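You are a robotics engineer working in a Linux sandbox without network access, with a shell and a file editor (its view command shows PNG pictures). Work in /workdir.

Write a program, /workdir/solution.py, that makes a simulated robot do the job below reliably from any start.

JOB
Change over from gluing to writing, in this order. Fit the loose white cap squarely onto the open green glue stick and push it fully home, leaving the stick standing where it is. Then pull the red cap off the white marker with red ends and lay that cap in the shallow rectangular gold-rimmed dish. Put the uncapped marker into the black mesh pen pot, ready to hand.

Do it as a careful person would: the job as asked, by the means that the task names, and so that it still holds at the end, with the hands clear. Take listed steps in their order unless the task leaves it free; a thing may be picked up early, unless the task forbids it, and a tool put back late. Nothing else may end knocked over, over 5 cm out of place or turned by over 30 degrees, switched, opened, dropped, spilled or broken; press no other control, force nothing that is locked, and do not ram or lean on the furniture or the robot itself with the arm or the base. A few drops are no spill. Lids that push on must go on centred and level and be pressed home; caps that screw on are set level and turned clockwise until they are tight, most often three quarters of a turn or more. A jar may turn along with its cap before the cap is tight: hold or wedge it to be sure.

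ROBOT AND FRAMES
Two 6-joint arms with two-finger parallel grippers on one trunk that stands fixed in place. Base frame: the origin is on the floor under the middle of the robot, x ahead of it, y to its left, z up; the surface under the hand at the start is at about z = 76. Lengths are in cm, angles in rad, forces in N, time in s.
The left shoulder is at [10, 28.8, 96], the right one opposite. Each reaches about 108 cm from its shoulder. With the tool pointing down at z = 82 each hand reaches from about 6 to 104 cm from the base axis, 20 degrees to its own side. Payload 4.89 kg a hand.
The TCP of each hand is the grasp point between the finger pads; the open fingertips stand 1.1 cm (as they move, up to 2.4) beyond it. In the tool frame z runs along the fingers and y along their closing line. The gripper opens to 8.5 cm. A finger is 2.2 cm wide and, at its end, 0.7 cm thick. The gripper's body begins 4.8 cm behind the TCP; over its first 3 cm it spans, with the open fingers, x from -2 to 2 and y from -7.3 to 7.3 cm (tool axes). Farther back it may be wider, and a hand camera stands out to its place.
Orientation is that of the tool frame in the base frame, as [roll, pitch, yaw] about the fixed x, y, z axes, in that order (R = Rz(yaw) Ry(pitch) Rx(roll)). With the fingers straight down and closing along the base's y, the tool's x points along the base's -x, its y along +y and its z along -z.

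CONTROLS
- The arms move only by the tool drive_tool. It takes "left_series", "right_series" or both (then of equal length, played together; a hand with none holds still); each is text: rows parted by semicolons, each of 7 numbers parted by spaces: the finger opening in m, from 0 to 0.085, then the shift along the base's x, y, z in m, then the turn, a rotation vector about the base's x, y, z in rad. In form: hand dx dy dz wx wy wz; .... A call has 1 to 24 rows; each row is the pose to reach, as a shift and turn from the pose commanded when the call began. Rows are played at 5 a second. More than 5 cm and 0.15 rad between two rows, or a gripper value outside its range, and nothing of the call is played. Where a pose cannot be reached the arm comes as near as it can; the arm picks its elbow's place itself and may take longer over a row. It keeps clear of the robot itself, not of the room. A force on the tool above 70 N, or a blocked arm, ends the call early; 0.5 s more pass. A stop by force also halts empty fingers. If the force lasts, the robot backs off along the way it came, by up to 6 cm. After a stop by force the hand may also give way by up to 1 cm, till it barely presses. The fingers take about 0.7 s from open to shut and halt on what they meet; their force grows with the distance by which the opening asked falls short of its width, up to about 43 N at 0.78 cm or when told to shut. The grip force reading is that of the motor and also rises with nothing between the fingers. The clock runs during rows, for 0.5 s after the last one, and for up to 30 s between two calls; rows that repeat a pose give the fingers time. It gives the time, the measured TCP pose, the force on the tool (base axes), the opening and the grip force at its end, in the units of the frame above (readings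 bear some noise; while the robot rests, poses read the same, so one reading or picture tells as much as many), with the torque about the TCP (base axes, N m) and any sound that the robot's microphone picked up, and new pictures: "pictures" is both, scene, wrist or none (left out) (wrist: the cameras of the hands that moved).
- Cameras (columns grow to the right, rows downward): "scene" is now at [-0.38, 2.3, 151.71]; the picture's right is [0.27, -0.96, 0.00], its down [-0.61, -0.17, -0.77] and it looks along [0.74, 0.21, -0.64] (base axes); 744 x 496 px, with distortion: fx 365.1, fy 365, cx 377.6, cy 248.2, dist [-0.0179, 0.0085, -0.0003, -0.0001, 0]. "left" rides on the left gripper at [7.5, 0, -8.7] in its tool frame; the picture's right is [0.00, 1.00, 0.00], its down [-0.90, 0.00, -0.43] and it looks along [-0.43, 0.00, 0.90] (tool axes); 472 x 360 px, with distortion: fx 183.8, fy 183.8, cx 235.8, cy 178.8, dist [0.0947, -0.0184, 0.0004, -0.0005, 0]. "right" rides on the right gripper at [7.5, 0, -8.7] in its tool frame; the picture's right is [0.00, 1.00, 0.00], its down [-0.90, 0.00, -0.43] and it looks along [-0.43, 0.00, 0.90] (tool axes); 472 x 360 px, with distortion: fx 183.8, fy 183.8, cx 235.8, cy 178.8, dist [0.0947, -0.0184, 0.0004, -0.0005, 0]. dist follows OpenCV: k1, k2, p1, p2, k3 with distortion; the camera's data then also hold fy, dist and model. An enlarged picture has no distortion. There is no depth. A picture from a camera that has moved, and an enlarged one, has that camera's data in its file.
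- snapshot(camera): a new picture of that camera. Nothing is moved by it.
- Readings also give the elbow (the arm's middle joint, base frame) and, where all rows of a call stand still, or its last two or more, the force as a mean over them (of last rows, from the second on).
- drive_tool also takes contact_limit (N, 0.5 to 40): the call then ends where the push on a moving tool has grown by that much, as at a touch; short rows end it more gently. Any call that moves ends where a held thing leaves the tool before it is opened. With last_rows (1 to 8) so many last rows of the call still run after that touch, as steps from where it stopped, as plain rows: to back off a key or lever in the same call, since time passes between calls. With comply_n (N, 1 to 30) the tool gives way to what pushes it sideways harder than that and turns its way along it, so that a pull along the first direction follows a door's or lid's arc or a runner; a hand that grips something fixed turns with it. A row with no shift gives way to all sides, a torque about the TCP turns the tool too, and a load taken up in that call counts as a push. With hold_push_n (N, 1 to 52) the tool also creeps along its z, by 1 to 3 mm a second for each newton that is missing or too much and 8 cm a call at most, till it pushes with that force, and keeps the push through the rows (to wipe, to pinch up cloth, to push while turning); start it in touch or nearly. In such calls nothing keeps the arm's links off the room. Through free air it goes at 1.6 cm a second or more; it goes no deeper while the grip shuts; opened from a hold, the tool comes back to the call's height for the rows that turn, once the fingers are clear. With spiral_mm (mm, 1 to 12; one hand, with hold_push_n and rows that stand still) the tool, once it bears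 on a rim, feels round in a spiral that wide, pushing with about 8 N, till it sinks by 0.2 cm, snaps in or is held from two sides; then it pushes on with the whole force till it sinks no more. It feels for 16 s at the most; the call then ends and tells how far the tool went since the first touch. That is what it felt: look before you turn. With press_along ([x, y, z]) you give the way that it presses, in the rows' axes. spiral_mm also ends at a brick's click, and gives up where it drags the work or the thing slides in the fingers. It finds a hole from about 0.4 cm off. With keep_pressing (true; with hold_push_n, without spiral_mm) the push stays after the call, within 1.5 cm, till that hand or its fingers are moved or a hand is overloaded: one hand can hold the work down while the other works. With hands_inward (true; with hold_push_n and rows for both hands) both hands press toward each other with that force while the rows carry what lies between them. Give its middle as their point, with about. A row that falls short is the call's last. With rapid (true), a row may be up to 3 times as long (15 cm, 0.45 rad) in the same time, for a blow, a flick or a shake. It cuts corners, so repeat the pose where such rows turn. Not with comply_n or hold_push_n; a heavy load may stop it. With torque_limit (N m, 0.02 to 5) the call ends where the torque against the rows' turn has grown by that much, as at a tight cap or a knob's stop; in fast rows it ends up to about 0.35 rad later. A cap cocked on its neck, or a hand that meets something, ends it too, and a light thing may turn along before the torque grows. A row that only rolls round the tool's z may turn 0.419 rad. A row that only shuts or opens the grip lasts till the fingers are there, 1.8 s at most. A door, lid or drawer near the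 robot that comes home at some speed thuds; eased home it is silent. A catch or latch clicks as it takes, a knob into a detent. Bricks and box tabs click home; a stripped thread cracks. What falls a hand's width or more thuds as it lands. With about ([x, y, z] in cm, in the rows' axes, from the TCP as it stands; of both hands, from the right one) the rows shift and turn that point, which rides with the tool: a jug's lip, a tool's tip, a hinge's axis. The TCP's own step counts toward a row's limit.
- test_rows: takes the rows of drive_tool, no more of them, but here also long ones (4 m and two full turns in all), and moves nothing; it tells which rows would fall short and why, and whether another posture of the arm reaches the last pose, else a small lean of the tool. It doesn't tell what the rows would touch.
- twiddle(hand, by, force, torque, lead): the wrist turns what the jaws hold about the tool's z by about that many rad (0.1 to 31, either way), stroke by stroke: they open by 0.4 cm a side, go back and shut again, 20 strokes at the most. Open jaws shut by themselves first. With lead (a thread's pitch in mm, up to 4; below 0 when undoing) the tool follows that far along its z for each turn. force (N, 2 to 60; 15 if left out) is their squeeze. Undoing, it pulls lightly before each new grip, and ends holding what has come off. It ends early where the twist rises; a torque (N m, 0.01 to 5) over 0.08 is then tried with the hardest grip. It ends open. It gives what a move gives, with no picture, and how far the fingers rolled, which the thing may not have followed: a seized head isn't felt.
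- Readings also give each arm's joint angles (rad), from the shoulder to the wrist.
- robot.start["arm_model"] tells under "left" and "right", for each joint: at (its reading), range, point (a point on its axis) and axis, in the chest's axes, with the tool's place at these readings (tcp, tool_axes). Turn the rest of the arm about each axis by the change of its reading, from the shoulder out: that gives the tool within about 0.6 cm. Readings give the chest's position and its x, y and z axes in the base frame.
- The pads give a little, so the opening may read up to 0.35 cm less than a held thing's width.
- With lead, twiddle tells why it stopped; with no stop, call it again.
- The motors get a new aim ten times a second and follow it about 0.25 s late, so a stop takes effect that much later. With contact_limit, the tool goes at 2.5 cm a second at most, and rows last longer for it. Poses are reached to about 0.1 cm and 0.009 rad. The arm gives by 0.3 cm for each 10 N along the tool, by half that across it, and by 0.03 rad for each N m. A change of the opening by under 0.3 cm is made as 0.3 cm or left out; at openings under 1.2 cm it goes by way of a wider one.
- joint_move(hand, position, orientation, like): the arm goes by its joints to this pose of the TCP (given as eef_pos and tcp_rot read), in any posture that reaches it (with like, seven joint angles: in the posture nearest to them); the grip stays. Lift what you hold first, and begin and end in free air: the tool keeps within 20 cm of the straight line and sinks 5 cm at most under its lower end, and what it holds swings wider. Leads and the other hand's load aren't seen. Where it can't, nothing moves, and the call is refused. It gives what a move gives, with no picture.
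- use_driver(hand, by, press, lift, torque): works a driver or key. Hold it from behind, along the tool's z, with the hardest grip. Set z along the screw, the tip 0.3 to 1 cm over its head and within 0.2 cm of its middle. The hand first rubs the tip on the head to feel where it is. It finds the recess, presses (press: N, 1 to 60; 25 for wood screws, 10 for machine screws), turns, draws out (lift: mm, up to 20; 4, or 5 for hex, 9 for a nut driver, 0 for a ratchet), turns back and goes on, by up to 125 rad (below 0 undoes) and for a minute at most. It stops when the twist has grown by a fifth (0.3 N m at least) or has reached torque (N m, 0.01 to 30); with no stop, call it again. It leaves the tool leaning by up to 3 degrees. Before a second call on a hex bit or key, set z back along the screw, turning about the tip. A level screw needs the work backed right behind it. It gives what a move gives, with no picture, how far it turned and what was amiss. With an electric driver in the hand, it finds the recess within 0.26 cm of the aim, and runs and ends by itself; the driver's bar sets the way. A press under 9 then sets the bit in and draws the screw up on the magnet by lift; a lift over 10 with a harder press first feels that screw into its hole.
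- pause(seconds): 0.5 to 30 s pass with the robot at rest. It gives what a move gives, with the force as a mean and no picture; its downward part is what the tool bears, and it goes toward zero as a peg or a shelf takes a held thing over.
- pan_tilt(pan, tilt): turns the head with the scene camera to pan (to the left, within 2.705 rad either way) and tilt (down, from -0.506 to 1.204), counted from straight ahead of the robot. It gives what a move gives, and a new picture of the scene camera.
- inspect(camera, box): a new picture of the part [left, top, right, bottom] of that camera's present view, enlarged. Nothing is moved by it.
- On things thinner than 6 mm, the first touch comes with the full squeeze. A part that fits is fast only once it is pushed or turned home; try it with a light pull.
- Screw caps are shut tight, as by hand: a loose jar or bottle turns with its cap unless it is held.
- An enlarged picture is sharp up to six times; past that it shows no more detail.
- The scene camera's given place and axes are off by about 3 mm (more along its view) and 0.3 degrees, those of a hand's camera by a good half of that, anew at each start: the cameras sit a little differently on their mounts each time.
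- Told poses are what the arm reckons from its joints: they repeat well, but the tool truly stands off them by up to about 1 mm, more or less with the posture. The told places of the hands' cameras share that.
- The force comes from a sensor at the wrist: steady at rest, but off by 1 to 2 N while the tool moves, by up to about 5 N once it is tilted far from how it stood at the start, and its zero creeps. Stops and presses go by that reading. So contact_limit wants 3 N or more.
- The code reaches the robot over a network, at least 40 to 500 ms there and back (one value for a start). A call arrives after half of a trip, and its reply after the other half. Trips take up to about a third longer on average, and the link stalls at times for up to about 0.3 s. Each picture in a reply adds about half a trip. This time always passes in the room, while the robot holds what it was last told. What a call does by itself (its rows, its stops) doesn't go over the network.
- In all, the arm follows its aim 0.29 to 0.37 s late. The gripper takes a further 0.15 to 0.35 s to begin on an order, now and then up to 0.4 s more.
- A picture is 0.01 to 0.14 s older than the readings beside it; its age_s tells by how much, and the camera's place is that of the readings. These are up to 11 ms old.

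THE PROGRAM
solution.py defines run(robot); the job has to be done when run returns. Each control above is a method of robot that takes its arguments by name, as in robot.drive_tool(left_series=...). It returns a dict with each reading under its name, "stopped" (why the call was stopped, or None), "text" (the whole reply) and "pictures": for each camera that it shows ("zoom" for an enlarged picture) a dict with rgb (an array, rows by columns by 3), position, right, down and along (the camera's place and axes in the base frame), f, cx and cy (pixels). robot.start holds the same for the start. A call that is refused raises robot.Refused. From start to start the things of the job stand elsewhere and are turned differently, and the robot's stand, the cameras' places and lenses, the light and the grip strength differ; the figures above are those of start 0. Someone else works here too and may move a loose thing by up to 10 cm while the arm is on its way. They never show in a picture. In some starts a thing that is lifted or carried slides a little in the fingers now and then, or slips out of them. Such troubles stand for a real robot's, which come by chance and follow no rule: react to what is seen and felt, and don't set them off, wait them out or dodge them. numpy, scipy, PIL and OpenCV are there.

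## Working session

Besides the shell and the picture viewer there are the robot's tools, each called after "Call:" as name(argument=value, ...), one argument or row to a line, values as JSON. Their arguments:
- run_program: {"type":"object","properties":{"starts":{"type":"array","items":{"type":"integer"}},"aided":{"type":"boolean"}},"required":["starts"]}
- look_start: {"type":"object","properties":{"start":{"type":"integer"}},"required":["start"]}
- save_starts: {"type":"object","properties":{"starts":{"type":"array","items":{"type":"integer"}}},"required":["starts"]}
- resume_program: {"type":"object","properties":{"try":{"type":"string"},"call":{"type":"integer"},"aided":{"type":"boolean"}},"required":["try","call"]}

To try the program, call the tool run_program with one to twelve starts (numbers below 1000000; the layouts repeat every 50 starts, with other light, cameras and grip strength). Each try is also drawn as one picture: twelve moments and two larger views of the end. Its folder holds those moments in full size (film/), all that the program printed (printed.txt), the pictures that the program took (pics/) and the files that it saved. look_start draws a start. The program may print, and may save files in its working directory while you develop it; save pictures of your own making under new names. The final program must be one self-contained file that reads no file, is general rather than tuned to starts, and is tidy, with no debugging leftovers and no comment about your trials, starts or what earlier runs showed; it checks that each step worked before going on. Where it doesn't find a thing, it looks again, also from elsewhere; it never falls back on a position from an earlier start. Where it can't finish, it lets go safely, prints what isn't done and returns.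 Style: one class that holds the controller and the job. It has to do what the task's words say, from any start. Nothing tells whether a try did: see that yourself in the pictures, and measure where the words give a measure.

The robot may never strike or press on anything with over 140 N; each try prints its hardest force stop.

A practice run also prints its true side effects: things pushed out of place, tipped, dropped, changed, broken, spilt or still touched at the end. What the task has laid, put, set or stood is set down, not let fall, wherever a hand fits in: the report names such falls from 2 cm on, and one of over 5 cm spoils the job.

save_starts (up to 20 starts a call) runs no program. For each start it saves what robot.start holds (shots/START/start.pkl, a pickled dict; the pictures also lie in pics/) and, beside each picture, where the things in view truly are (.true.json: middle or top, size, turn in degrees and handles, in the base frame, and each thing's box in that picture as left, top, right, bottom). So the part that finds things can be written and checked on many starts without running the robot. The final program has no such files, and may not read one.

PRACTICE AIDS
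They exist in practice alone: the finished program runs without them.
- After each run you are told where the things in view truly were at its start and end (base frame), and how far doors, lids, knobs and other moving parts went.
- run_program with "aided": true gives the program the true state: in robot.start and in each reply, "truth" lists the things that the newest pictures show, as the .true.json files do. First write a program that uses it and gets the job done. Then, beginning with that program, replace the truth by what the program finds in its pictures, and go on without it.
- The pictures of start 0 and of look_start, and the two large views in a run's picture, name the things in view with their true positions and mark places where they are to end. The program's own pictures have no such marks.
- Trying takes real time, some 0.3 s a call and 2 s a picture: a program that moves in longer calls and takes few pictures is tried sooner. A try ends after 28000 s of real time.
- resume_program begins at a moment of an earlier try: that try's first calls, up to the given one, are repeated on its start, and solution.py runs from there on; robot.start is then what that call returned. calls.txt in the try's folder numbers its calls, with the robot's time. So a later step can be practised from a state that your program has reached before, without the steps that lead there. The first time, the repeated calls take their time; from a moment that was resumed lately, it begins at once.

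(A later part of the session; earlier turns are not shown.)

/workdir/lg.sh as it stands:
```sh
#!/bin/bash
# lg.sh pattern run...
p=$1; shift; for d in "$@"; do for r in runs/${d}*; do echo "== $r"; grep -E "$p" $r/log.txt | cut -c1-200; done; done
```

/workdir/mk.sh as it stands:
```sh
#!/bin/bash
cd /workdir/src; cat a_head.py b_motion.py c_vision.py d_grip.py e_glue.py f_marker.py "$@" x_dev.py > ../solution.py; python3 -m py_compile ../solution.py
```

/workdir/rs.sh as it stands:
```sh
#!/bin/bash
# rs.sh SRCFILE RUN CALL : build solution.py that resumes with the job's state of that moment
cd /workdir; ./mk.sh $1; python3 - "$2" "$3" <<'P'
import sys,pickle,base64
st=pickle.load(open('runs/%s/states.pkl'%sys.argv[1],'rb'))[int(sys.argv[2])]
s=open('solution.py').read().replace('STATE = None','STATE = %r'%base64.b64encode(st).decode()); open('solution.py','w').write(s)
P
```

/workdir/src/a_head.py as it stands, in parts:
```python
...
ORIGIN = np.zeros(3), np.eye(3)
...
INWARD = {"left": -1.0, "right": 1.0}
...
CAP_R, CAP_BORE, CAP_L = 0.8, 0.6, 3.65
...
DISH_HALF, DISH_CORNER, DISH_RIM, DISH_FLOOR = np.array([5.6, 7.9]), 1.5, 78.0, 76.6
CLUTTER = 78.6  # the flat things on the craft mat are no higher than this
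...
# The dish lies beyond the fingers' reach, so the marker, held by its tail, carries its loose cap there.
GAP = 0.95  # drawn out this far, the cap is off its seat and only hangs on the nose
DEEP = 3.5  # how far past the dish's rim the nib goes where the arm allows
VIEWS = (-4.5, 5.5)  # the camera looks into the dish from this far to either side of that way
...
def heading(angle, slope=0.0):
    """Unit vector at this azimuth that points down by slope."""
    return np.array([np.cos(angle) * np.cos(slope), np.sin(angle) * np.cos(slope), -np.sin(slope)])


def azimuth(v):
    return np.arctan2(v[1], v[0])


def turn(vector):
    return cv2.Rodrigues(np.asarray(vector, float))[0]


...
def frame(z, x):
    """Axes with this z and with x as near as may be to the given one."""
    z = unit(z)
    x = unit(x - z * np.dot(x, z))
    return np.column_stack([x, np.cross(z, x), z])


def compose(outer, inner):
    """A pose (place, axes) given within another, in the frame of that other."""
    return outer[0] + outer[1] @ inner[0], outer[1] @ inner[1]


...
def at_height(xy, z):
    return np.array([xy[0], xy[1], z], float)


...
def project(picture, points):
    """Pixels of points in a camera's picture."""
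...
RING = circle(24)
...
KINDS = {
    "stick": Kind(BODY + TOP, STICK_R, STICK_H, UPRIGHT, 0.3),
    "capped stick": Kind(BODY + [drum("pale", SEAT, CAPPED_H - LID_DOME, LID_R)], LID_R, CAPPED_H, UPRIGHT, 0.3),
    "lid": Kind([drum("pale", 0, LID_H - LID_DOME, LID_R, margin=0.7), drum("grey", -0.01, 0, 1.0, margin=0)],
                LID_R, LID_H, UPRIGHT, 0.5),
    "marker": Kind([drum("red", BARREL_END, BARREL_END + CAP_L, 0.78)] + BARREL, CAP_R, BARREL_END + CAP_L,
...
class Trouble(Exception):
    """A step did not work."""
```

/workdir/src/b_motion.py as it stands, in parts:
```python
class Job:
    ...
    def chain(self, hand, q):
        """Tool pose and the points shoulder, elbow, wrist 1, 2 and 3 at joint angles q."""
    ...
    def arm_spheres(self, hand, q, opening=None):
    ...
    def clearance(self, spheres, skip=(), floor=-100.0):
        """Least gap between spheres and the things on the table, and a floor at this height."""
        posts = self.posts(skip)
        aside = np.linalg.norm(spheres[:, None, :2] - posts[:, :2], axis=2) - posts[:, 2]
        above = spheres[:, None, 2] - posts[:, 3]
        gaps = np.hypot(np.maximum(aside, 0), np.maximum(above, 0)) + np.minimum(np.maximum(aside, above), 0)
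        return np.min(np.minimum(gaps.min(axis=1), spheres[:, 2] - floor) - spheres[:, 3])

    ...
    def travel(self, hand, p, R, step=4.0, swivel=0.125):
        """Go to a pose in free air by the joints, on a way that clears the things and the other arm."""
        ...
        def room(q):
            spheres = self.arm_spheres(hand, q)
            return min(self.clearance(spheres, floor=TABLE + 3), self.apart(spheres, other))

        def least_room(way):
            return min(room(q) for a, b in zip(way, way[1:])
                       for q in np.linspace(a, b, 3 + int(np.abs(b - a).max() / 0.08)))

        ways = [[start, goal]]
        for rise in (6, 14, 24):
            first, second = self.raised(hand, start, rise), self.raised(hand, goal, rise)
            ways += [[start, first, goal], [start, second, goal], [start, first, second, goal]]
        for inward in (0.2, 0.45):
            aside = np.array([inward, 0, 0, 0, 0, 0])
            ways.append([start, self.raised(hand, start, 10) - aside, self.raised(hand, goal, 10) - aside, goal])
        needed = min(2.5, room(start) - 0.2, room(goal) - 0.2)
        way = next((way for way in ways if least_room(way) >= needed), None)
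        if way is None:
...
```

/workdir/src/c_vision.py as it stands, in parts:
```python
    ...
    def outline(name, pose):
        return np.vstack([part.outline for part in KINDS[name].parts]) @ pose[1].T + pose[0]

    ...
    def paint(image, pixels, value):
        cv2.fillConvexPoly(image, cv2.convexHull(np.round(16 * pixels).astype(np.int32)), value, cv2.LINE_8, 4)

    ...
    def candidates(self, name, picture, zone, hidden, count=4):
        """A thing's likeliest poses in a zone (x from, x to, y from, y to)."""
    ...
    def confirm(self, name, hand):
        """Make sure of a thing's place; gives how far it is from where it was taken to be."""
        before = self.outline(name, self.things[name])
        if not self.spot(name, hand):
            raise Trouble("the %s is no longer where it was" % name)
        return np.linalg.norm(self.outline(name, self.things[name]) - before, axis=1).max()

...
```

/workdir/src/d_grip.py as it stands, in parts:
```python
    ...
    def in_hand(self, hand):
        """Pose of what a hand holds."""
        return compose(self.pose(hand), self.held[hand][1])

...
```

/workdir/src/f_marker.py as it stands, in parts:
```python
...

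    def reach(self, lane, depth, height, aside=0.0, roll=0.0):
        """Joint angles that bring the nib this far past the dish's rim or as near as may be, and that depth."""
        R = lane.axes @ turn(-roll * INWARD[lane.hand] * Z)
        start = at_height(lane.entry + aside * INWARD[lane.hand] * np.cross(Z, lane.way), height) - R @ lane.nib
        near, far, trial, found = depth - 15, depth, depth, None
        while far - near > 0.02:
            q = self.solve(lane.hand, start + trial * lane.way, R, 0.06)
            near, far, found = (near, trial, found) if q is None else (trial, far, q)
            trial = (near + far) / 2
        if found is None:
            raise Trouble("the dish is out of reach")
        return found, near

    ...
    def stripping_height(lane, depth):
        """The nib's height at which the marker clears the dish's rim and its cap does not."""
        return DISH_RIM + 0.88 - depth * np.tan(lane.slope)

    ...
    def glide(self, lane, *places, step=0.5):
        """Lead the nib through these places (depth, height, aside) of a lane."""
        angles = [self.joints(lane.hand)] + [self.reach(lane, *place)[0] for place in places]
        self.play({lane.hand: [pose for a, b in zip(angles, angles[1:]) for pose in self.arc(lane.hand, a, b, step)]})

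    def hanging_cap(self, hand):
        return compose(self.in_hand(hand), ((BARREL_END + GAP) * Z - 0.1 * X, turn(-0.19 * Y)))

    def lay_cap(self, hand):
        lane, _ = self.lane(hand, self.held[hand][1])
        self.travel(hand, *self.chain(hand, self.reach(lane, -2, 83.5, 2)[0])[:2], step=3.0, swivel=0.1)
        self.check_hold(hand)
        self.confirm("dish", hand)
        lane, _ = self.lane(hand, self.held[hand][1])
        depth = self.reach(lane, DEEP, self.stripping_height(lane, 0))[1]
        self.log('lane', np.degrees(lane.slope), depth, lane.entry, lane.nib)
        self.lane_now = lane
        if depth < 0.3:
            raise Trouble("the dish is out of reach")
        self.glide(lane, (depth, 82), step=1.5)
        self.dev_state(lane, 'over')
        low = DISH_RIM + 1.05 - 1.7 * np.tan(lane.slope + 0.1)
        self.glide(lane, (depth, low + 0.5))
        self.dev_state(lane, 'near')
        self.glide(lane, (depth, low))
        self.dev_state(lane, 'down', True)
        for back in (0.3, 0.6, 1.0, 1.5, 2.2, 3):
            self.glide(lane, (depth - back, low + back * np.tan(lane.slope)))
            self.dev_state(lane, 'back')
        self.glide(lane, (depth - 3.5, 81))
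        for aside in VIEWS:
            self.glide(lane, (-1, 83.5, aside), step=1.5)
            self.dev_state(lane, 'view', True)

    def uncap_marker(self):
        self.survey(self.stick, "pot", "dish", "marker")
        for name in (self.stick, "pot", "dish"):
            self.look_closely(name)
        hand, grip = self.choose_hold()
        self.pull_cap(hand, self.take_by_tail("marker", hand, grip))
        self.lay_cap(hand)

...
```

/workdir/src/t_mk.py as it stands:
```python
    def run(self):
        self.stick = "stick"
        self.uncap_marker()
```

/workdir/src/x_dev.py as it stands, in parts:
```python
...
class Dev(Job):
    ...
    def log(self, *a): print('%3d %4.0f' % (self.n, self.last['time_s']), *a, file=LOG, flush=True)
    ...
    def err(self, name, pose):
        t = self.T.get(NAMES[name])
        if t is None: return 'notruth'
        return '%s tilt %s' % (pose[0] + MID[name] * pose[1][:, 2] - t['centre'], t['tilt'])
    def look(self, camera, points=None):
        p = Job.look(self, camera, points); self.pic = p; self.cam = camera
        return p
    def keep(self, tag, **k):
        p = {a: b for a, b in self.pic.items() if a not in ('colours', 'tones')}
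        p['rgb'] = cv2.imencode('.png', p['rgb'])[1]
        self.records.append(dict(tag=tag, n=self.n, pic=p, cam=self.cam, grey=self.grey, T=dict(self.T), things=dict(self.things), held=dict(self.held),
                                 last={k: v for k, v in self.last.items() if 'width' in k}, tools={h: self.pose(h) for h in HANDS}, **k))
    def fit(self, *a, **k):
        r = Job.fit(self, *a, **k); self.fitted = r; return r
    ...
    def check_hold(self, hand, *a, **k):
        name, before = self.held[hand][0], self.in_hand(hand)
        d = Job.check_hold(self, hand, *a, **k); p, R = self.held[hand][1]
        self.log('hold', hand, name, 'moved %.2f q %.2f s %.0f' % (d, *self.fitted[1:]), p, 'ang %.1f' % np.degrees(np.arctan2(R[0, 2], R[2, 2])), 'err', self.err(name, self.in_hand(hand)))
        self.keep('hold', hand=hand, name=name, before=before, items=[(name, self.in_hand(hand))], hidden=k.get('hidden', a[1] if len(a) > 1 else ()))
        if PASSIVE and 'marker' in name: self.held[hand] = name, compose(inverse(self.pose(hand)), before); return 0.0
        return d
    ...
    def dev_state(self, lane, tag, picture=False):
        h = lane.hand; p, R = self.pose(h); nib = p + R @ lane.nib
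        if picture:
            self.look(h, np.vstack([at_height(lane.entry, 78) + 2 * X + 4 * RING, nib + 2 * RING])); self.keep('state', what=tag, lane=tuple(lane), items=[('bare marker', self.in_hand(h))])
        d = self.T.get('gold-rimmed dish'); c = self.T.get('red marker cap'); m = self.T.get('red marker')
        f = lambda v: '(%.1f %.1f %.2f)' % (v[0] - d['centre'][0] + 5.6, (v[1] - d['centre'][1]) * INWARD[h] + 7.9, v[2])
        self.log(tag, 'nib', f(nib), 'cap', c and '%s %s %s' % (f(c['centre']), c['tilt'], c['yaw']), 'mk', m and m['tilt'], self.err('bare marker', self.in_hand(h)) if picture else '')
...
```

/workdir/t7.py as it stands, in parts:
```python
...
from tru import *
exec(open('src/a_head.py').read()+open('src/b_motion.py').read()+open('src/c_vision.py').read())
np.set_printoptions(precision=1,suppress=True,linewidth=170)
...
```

```bash
cd /workdir; python3 - <<'E'
def sub(f,a,b,n=1):
    s=open(f).read(); assert a in s,(f,a); open(f,'w').write(s.replace(a,b) if n==0 else s.replace(a,b,n))
F='src/f_marker.py'
sub(F,'def reach(self, lane, depth, height, aside=0.0, roll=0.0):','def reach(self, lane, depth, height, aside=0.0, level=False):')
sub(F,'''        R = lane.axes @ turn(-roll * INWARD[lane.hand] * Z)
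''','''        R = turn(level * lane.slope * np.cross(lane.way, Z)) @ lane.axes
''')
sub('src/a_head.py','GAP = 0.95','GAP = 1.25')
s=open(F).read()
i=s.index("    def lay_cap("); k=s.index("    def uncap_marker(")
s=s[:i]+'''    def lay_cap(self, hand):
        lane, _ = self.lane(hand, self.held[hand][1])
        self.dev_state(lane, 'start', True)
        self.travel(hand, *self.chain(hand, self.reach(lane, -2, 85, 2, True)[0])[:2], step=3.0, swivel=0.1)
        self.check_hold(hand)
        self.confirm("dish", hand)
        lane, _ = self.lane(hand, self.held[hand][1])
        depth = self.reach(lane, DEEP, self.stripping_height(lane, 0))[1]
        self.log('lane', np.degrees(lane.slope), depth, lane.entry, lane.nib)
        self.lane_now = lane
        self.dev_state(lane, 'hover', True)
        self.glide(lane, (depth, 80.5), step=1.0)
        self.dev_state(lane, 'over')
        for back in (0, 0.5, 1.0, 1.5, 2.2, 3):
            self.glide(lane, (depth - back, self.stripping_height(lane, depth - back)))
            self.dev_state(lane, 'back')
        self.glide(lane, (depth - 3.5, 81))
        for aside in VIEWS:
            self.glide(lane, (-1, 83.5, aside), step=1.5)
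            self.dev_state(lane, 'view', True)

'''+s[k:]
open(F,'w').write(s)
E
./mk.sh t_mk.py
```

```text
(no output)
```

Call:
run_program(
  starts=[19,33,2],
  aided=true,
)

```text
start 19: the program ran to its end; ended at 125 s after 67 calls; force stops 0; side effects: red marker is still touched; picture: runs/032_start19/film.png
truly, at the start (base frame, cm): glue stick middle [59.9, 12.8, 80.1], turned -42.0 degrees; red marker middle [70.1, 9.1, 76.8], turned 0.0 degrees; gold-rimmed dish middle [125.8, 0.7, 77.1], turned -90.0 degrees; pen pot middle [75.6, -39.8, 80.9], turned 80.0 degrees; glue stick cap middle [72.0, 27.0, 77.3], turned -90.0 degrees; red marker cap middle [70.2, 14.4, 76.8], turned 0.0 degrees
truly, at the end (base frame, cm): glue stick middle [59.9, 12.8, 80.1], turned -42.0 degrees; red marker middle [112.0, 3.4, 84.7], turned -142.0 degrees; gold-rimmed dish middle [125.8, 0.7, 77.1], turned -90.0 degrees; pen pot middle [75.6, -39.8, 80.9], turned 80.0 degrees; paper trimmer middle [101.8, 6.3, 77.4], turned -102.0 degrees; trimmer rail middle [99.3, 0.8, 77.8], turned to -0.0 degrees (shut 0.0, open 100.0); black offcut middle [105.6, -3.1, 76.6], its own corners [[100.7, -0.3, 76.4], [104.5, -8.6, 76.3], [110.5, -5.9, 76.5], [106.7, 2.4, 76.5]], 100% lying open; swing-out ruler middle [105.0, 16.4, 77.2], turned to 0.0 degrees (shut 0.0, open 90.0); width stop middle [117.3, 1.4, 78.0], slid to 0.0 (shut 0.0, open 9.0); camper card middle [114.6, -3.3, 76.6], its own corners [[109.8, 0.8, 76.5], [109.3, -6.8, 76.7], [119.5, -7.4, 76.5], [120.0, 0.1, 76.4]], 100% lying open; card with little trees middle [115.4, -2.8, 76.5], its own corners [[110.3, 1.1, 76.4], [110.2, -6.5, 76.6], [120.4, -6.7, 76.3], [120.5,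 0.9, 76.3]], 100% lying open; clear charm box middle [96.5, -7.9, 77.6], turned -102.0 degrees; red marker cap middle [122.2, 6.0, 78.1], turned -143.0 degrees; pink craft mat middle [107.0, 23.1, 76.1], turned -90.0 degrees; gold aeroplane middle [124.1, 2.8, 76.8], turned -68.0 degrees; gold diamond charm middle [123.1, -1.2, 76.8], turned -65.0 degrees
truly, parts that move: swing-out ruler turns from 0 (shut) to 90 (open) degrees: 0 at the start, 0 to 0 on the way, 0 at the end; trimmer rail turns from 0 (shut) to 100 (open) degrees: -0 at the start, -0 to -0 on the way, -0 at the end; width stop slides from 0 (shut) to 90 (open) mm: 0 at the start, 0 to 0 on the way, 0 at the end

start 33: the program ran to its end; ended at 105 s after 53 calls; force stops 0; side effects: pen pot was pushed out of place; pen pot is still touched; red marker is still touched; picture: runs/032_start33/film.png
truly, at the start (base frame, cm): glue stick middle [61.0, 5.9, 80.1], turned -73.0 degrees; red marker middle [70.1, 4.1, 76.8], turned 0.0 degrees; gold-rimmed dish middle [125.8, -4.3, 77.1], turned -90.0 degrees; pen pot middle [69.3, -32.1, 80.9], turned -5.0 degrees; glue stick cap middle [72.0, 22.0, 77.3], turned -90.0 degrees; red marker cap middle [70.2, 9.4, 76.8], turned 0.0 degrees
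truly, at the end (base frame, cm): glue stick middle [61.0, 5.9, 80.1], turned -73.0 degrees; red marker middle [108.7, -9.0, 88.1], turned -69.0 degrees; gold-rimmed dish middle [125.8, -4.3, 77.1], turned -90.0 degrees; pen pot middle [70.9, -31.8, 82.2], turned -6.0 degrees; gold button middle [98.6, -15.2, 76.8], turned 29.0 degrees; clear charm box middle [96.5, -12.9, 77.6], turned -102.0 degrees; gold button middle [96.2, -11.5, 77.1], turned 80.0 degrees; gold button middle [97.0, -10.7, 76.8], turned -5.0 degrees; gold button middle [96.6, -12.7, 76.8], turned 12.0 degrees; black offcut middle [105.6, -8.1, 76.6], its own corners [[100.7, -5.3, 76.4], [104.5, -13.6, 76.3], [110.5, -10.9, 76.5], [106.7, -2.6, 76.5]], 100% lying open; gold button middle [95.0, -11.1, 76.8], turned -39.0 degrees; trimmer rail middle [99.3, -4.2, 77.8], turned to -0.0 degrees (shut 0.0, open 100.0); gold button middle [93.6, -12.0, 77.4], turned 97.0 degrees; gold button middle [94.6, -13.1, 76.8], turned -22.0 degrees; gold button middle [93.9, -11.0, 77.1], turned 46.0 degrees; gold button middle [93.5, -13.0, 77.1], turned 63.0 degrees
truly, parts that move: trimmer rail turns from 0 (shut) to 100 (open) degrees: -0 at the start, -0 to -0 on the way, -0 at the end; tape runner cover turns from 0 (shut) to 105 (open) degrees: -0 at the start, -0 to -0 on the way, -0 at the end; swing-out ruler turns from 0 (shut) to 90 (open) degrees: 0 at the start, 0 to 0 on the way, 0 at the end; width stop slides from 0 (shut) to 90 (open) mm: 0 at the start, 0 to 0 on the way, 0 at the end
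EXC stopped in row 24 (right hand): the arm was blocked (forearm on something outside); the commanded pose is now the measured one

start 2: the program ran to its end; ended at 70 s after 32 calls; force stops 0; side effects: none; picture: runs/032_start2/film.png
truly, at the start (base frame, cm): glue stick middle [60.5, 27.7, 80.1], turned 177.0 degrees; red marker middle [65.1, 14.1, 76.8], turned 0.0 degrees; gold-rimmed dish middle [120.8, 5.7, 77.1], turned -90.0 degrees; pen pot middle [72.3, -37.8, 80.9], turned 153.0 degrees; glue stick cap middle [67.0, 32.0, 77.3], turned -90.0 degrees; red marker cap middle [65.2, 19.4, 76.8], turned 0.0 degrees
truly, at the end (base frame, cm): glue stick middle [60.5, 27.7, 80.1], turned 177.0 degrees; red marker middle [61.3, 7.4, 76.8], turned -37.0 degrees; gold-rimmed dish middle [120.8, 5.7, 77.1], turned -90.0 degrees; red marker cap middle [58.1, 3.2, 76.9], turned -37.0 degrees; gold button middle [88.5, 0.1, 76.8], turned -90.0 degrees; gold button middle [88.1, -1.9, 76.8], turned -73.0 degrees; glue stick cap middle [67.0, 32.0, 77.3], turned -90.0 degrees; gold button middle [88.6, -2.0, 77.4], turned 97.0 degrees; gold button middle [88.9, -1.0, 77.1], turned 46.0 degrees; gold button middle [87.8, -3.9, 76.8], turned -56.0 degrees; gold button middle [88.5, -3.0, 77.1], turned 63.0 degrees; gold button middle [90.0, -1.1, 76.8], turned -39.0 degrees; gold button middle [89.6, -3.1, 76.8], turned -22.0 degrees; gold button middle [91.2, -1.5, 77.1], turned 80.0 degrees; clear charm box middle [91.5, -2.9, 77.6], turned -102.0 degrees; gold button middle [92.0, -0.7, 76.8], turned -5.0 degrees
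truly, parts that move: trimmer rail turns from 0 (shut) to 100 (open) degrees: -0 at the start, -0 to -0 on the way, -0 at the end; swing-out ruler turns from 0 (shut) to 90 (open) degrees: 0 at the start, 0 to 0 on the way, 0 at the end; width stop slides from 0 (shut) to 90 (open) mm: 0 at the start, 0 to 0 on the way, 0 at the end
EXC the marker slipped out of the fingers
```

```bash
cd /workdir; ./lg.sh "gap a|lane|start|over|near|down|back|view|stop|slip|bare" 032
```

```text
== runs/032_start19
 46   92 gap after told 1.24 true 1.28 w 1.84 1.41
 51  101 start nib (-55.8 11.4 92.86) cap (-55.7 11.5 92.30) 108 178.0 mk 90 [ 0.15 -0.06  0.  ] tilt 90
 53  106 hold left bare marker moved 0.00 q 0.69 s 198 [0.44 0.   1.78] ang 19.9 err [ 0.24 -0.    0.07] tilt 90
 54  106 lane 11.0 1.859375 [120.39   6.35  78.  ] [ 4.59  0.   13.25]
 55  106 hover nib (-2.5 3.7 84.92) cap (-2.4 3.8 84.40) 108 -171.0 mk 90 [ 0.24 -0.   -0.03] tilt 90
 56  109 over nib (2.0 2.9 80.52) cap (2.0 2.9 79.90) 119 -179.0 mk 101 
 57  111 back nib (1.9 2.7 78.58) cap (2.1 2.7 78.60) 98 -137.0 mk 101 
 58  112 back nib (1.6 2.7 78.59) cap (2.0 2.6 78.10) 116 -143.0 mk 101 
 59  114 back nib (0.9 2.5 78.73) cap (2.0 2.6 78.10) 116 -143.0 mk 101 
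 60  115 back nib (0.6 2.3 78.79) cap (2.0 2.6 78.10) 116 -143.0 mk 101 
 61  117 back nib (-0.1 2.1 78.95) cap (2.0 2.6 78.10) 116 -143.0 mk 101 
 62  118 back nib (-1.0 2.0 79.15) cap (2.0 2.6 78.10) 116 -143.0 mk 101 
 65  122 view nib (0.6 -2.4 83.48) cap (2.0 2.6 78.10) 116 -143.0 mk 101 [ 0.17 -0.02 -0.04] tilt 101
 67  125 view nib (-2.4 7.3 83.47) cap (2.0 2.6 78.10) 116 -143.0 mk 101 [ 0.17 -0.01 -0.03] tilt 101
== runs/032_start2
 32   70     stopped in row 7 (right hand): the held thing left the tool; the commanded pose is now the heard: thud
 32   70 Traceback (most recent call last):
    self.hand_over(giver, hand, grip, cap_grip)
  File "solution.py", line 961, in hand_over
    raise Trouble("the %s slipped out of the fingers" % name)
<run_path>.Trouble: the marker slipped out of the fingers
== runs/032_start33
 47   90 gap after told 1.29 true 1.28 w 1.84 1.41
 52   99 start nib (-55.7 15.1 92.92) cap (-55.3 15.4 92.20) 110 -88.0 mk 90 [-0.   -0.04  0.03] tilt 90
 53  105     stopped in row 24 (right hand): the arm was blocked (forearm on something outside); the co heard: thud
 53  105 Traceback (most recent call last):
    self.travel(hand, *self.chain(hand, self.reach(lane, -2, 85, 2, True)[0])[:2], step=3.0, swivel=0.1)
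    raise Trouble(reply["stopped"])
<run_path>.Trouble: stopped in row 24 (right hand): the arm was blocked (forearm on something outside); the commanded pose is now the measured one
```

```bash
cd /workdir; python3 - <<'E'
def sub(f,a,b,n=1):
    s=open(f).read(); assert a in s,(f,a); open(f,'w').write(s.replace(a,b) if n==0 else s.replace(a,b,n))
F='src/f_marker.py'
sub('src/b_motion.py','''        ways = [[start, goal]]
''','''        if room(goal) < 0:
            raise Trouble("something is in the %s arm's way" % hand)
        ways = [[start, goal]]
''')
s=open(F).read()
i=s.index("    def hanging_cap("); k=s.index("    def uncap_marker(")
s=s[:i]+'''    def inset(self, point):
        """How far a point is inside of the dish's outer edge, seen from above."""
        centre, axes = self.things["dish"]
        beyond = np.abs((point - centre) @ axes[:, :2]) - DISH_HALF + DISH_CORNER
        return DISH_CORNER - np.linalg.norm(np.maximum(beyond, 0)) - min(beyond.max(), 0)

    def best_lane(self, hand):
        lane, _ = self.lane(hand, self.held[hand][1])
        if lane is None:
            raise Trouble("the dish is out of reach")
        self.lane_now = lane
        return lane

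    def approach_dish(self, hand):
        """Carry the marker, level so that the cap stays on, to a place from which the camera sees the dish."""
        lane = self.best_lane(hand)
        for height in range(84, 102, 2):
            q = self.reach(lane, -2, height, 2, level=True)[0]
            if self.clearance(self.arm_spheres(hand, q), floor=CLUTTER) > 2:
                break
        self.log('hover', height)
        self.travel(hand, *self.chain(hand, q)[:2], step=3.0, swivel=0.1)
        self.check_hold(hand)
        self.confirm("dish", hand)
        return self.best_lane(hand)

    def strip_cap(self, lane, lower):
        """Rest the cap in the dish and draw the nose out of it."""
        depth = self.reach(lane, DEEP, self.stripping_height(lane, 0))[1]
        self.log('lane', np.degrees(lane.slope), depth, lane.entry, lane.nib)
        self.glide(lane, (depth, 84), (depth, 80.5), step=1.0)
        self.dev_state(lane, 'over')
        self.glide(lane, *[(at, self.stripping_height(lane, at) - lower) for at in (depth, -1)], (-1.5, 81))
        self.dev_state(lane, 'stripped')

    def see_cap(self, lane):
        """The cap's pose in or at the dish, from two pictures; None where it is not seen there."""
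        pictures, spot = [], lane.entry + 2.5 * lane.way
        for aside in VIEWS:
            self.glide(lane, (-1, 83.5, aside), step=1.5)
            picture = self.look(lane.hand, spot + 6 * RING)
            marker = self.outline("marker", self.in_hand(lane.hand))
            self.paint(picture["colours"]["red"], project(picture, marker), 0)
            pictures.append(picture)
        zone = np.add.outer(spot[:2], [-7, 7]).ravel()
        fits = [self.fit("cap", compose(pose, end), pictures, (X, Y, Z), (Z, pose[1][:, 1]))
                for pose in self.candidates("cap", pictures[0], zone, (), 2)
                for end in (ORIGIN, (CAP_L * Z, frame(-Z, X)))]
        fits = [fit for fit in fits if fit[1] > KINDS["cap"].least_match]
        if fits:
            best = max(fits, key=lambda fit: fit[2]); self.keep('cap', items=[('cap', best[0])])
            self.log('cap q %.2f s %.0f' % best[1:], best[0][1][:, 2], self.err('cap', best[0]))
        return max(fits, key=lambda fit: fit[2])[0] if fits else None

    def nudge_cap(self, lane, lip, way, higher):
        """Put the nib on the lower lip of the leaning cap's mouth and walk that over the rim."""
        ahead, across, low = heading(azimuth(way)), INWARD[lane.hand] * np.cross(Z, lane.way), DISH_RIM + 0.3
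        drop = max(0.0, lip[2] - low)
        end = at_height(lip + (1.8 * drop + 1.3) * ahead, low)
        points = np.array([lip - 0.9 * way, lip, at_height(lip + 1.8 * drop * ahead, low), end]) - lane.entry
        places = [(point @ lane.way, DISH_RIM + point[2] + higher, point @ across) for point in points]
        depth, _, aside = places[-1]
        depth = self.reach(lane, *places[-1])[1]
        self.glide(lane, (places[0][0], 82, places[0][2]), places[0], step=1.0)
        self.dev_state(lane, 'before')
        self.glide(lane, *places[1:], step=0.25)
        self.dev_state(lane, 'pushed')
        self.glide(lane, (depth, low + 0.35, aside), (places[0][0] - 0.3, low + 0.9, places[0][2]), (-1.5, 82))
        self.dev_state(lane, 'after')

    def settle_cap(self, lane):
        for higher in (0, -0.15, 0.15, -0.3, 0):
            cap = self.see_cap(lane)
            if cap is None:
                return
            way = cap[1][:, 2]
            lip = cap[0] - (CAP_BORE - 0.12) * frame(way, Z)[:, 0]
            self.log('lip', lip, self.inset(lip))
            if lip[2] < DISH_RIM - 0.2 or self.inset(lip) > 1.2:
                return
            self.nudge_cap(lane, lip, way, higher)

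    def lay_cap(self, hand):
        lane = self.approach_dish(hand)
        self.strip_cap(lane, 0)
        self.settle_cap(lane)

'''+s[k:]
open(F,'w').write(s)
E
cat > src/t_ex.py <<'E'
    def run(self):
        self.settle_cap(self.lane_now)
E
./rs.sh t_ex.py 032_start19 62
```

```text
(no output)
```

Call:
resume_program(
  try="032_start19",
  call=62,
  aided=true,
)

```text
start 19: the program ran to its end; ended at 142 s after 11 calls; force stops 0; side effects: red marker is still touched; picture: runs/033_start19/film.png
truly, at the start (base frame, cm): glue stick middle [59.9, 12.8, 80.1], turned -42.0 degrees; red marker middle [70.1, 9.1, 76.8], turned 0.0 degrees; gold-rimmed dish middle [125.8, 0.7, 77.1], turned -90.0 degrees; pen pot middle [75.6, -39.8, 80.9], turned 80.0 degrees; glue stick cap middle [72.0, 27.0, 77.3], turned -90.0 degrees; red marker cap middle [70.2, 14.4, 76.8], turned 0.0 degrees
truly, at the end (base frame, cm): glue stick middle [59.9, 12.8, 80.1], turned -42.0 degrees; red marker middle [112.0, 3.4, 84.7], turned -141.0 degrees; gold-rimmed dish middle [125.8, 0.7, 77.1], turned -90.0 degrees; pen pot middle [75.6, -39.8, 80.9], turned 80.0 degrees; paper trimmer middle [101.8, 6.3, 77.4], turned -102.0 degrees; trimmer rail middle [99.3, 0.8, 77.8], turned to -0.0 degrees (shut 0.0, open 100.0); black offcut middle [105.6, -3.1, 76.6], its own corners [[100.7, -0.3, 76.4], [104.5, -8.6, 76.3], [110.5, -5.9, 76.5], [106.7, 2.4, 76.5]], 100% lying open; swing-out ruler middle [105.0, 16.4, 77.2], turned to 0.0 degrees (shut 0.0, open 90.0); width stop middle [117.3, 1.4, 78.0], slid to 0.0 (shut 0.0, open 9.0); camper card middle [114.6, -3.3, 76.6], its own corners [[109.8, 0.8, 76.5], [109.3, -6.8, 76.7],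 [119.5, -7.4, 76.5], [120.0, 0.1, 76.4]], 100% lying open; card with little trees middle [115.4, -2.8, 76.5], its own corners [[110.3, 1.1, 76.4], [110.2, -6.5, 76.6], [120.4, -6.7, 76.3], [120.5, 0.9, 76.3]], 100% lying open; clear charm box middle [96.5, -7.9, 77.6], turned -102.0 degrees; pink craft mat middle [107.0, 23.1, 76.1], turned -90.0 degrees; red marker cap middle [123.2, 5.8, 77.4], turned -103.0 degrees; gold aeroplane middle [124.1, 2.8, 76.8], turned -68.0 degrees; gold diamond charm middle [123.1, -1.2, 76.8], turned -65.0 degrees
truly, parts that move: swing-out ruler turns from 0 (shut) to 90 (open) degrees: 0 at the start, 0 to 0 on the way, 0 at the end; trimmer rail turns from 0 (shut) to 100 (open) degrees: -0 at the start, -0 to -0 on the way, -0 at the end; width stop slides from 0 (shut) to 90 (open) mm: 0 at the start, 0 to 0 on the way, 0 at the end
```

```bash
cd /workdir; ./lg.sh "." 033
```

```text
== runs/033_start19
 66  123 cap q 0.77 s 255 [ 0.86 -0.24 -0.45] [-0.02 -0.16  0.12] tilt 116
 66  123 lip [120.39   6.35  78.62] -0.0011866386226575543
 67  128 before nib (-0.6 2.1 79.07) cap (2.0 2.6 78.10) 116 -143.0 mk 101 
 68  132 pushed nib (1.8 2.7 78.28) cap (3.0 2.8 77.40) 90 -103.0 mk 101 
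 69  137 after nib (-1.1 1.8 82.01) cap (3.0 2.8 77.40) 90 -103.0 mk 101 
 73  141 cpu 4
```

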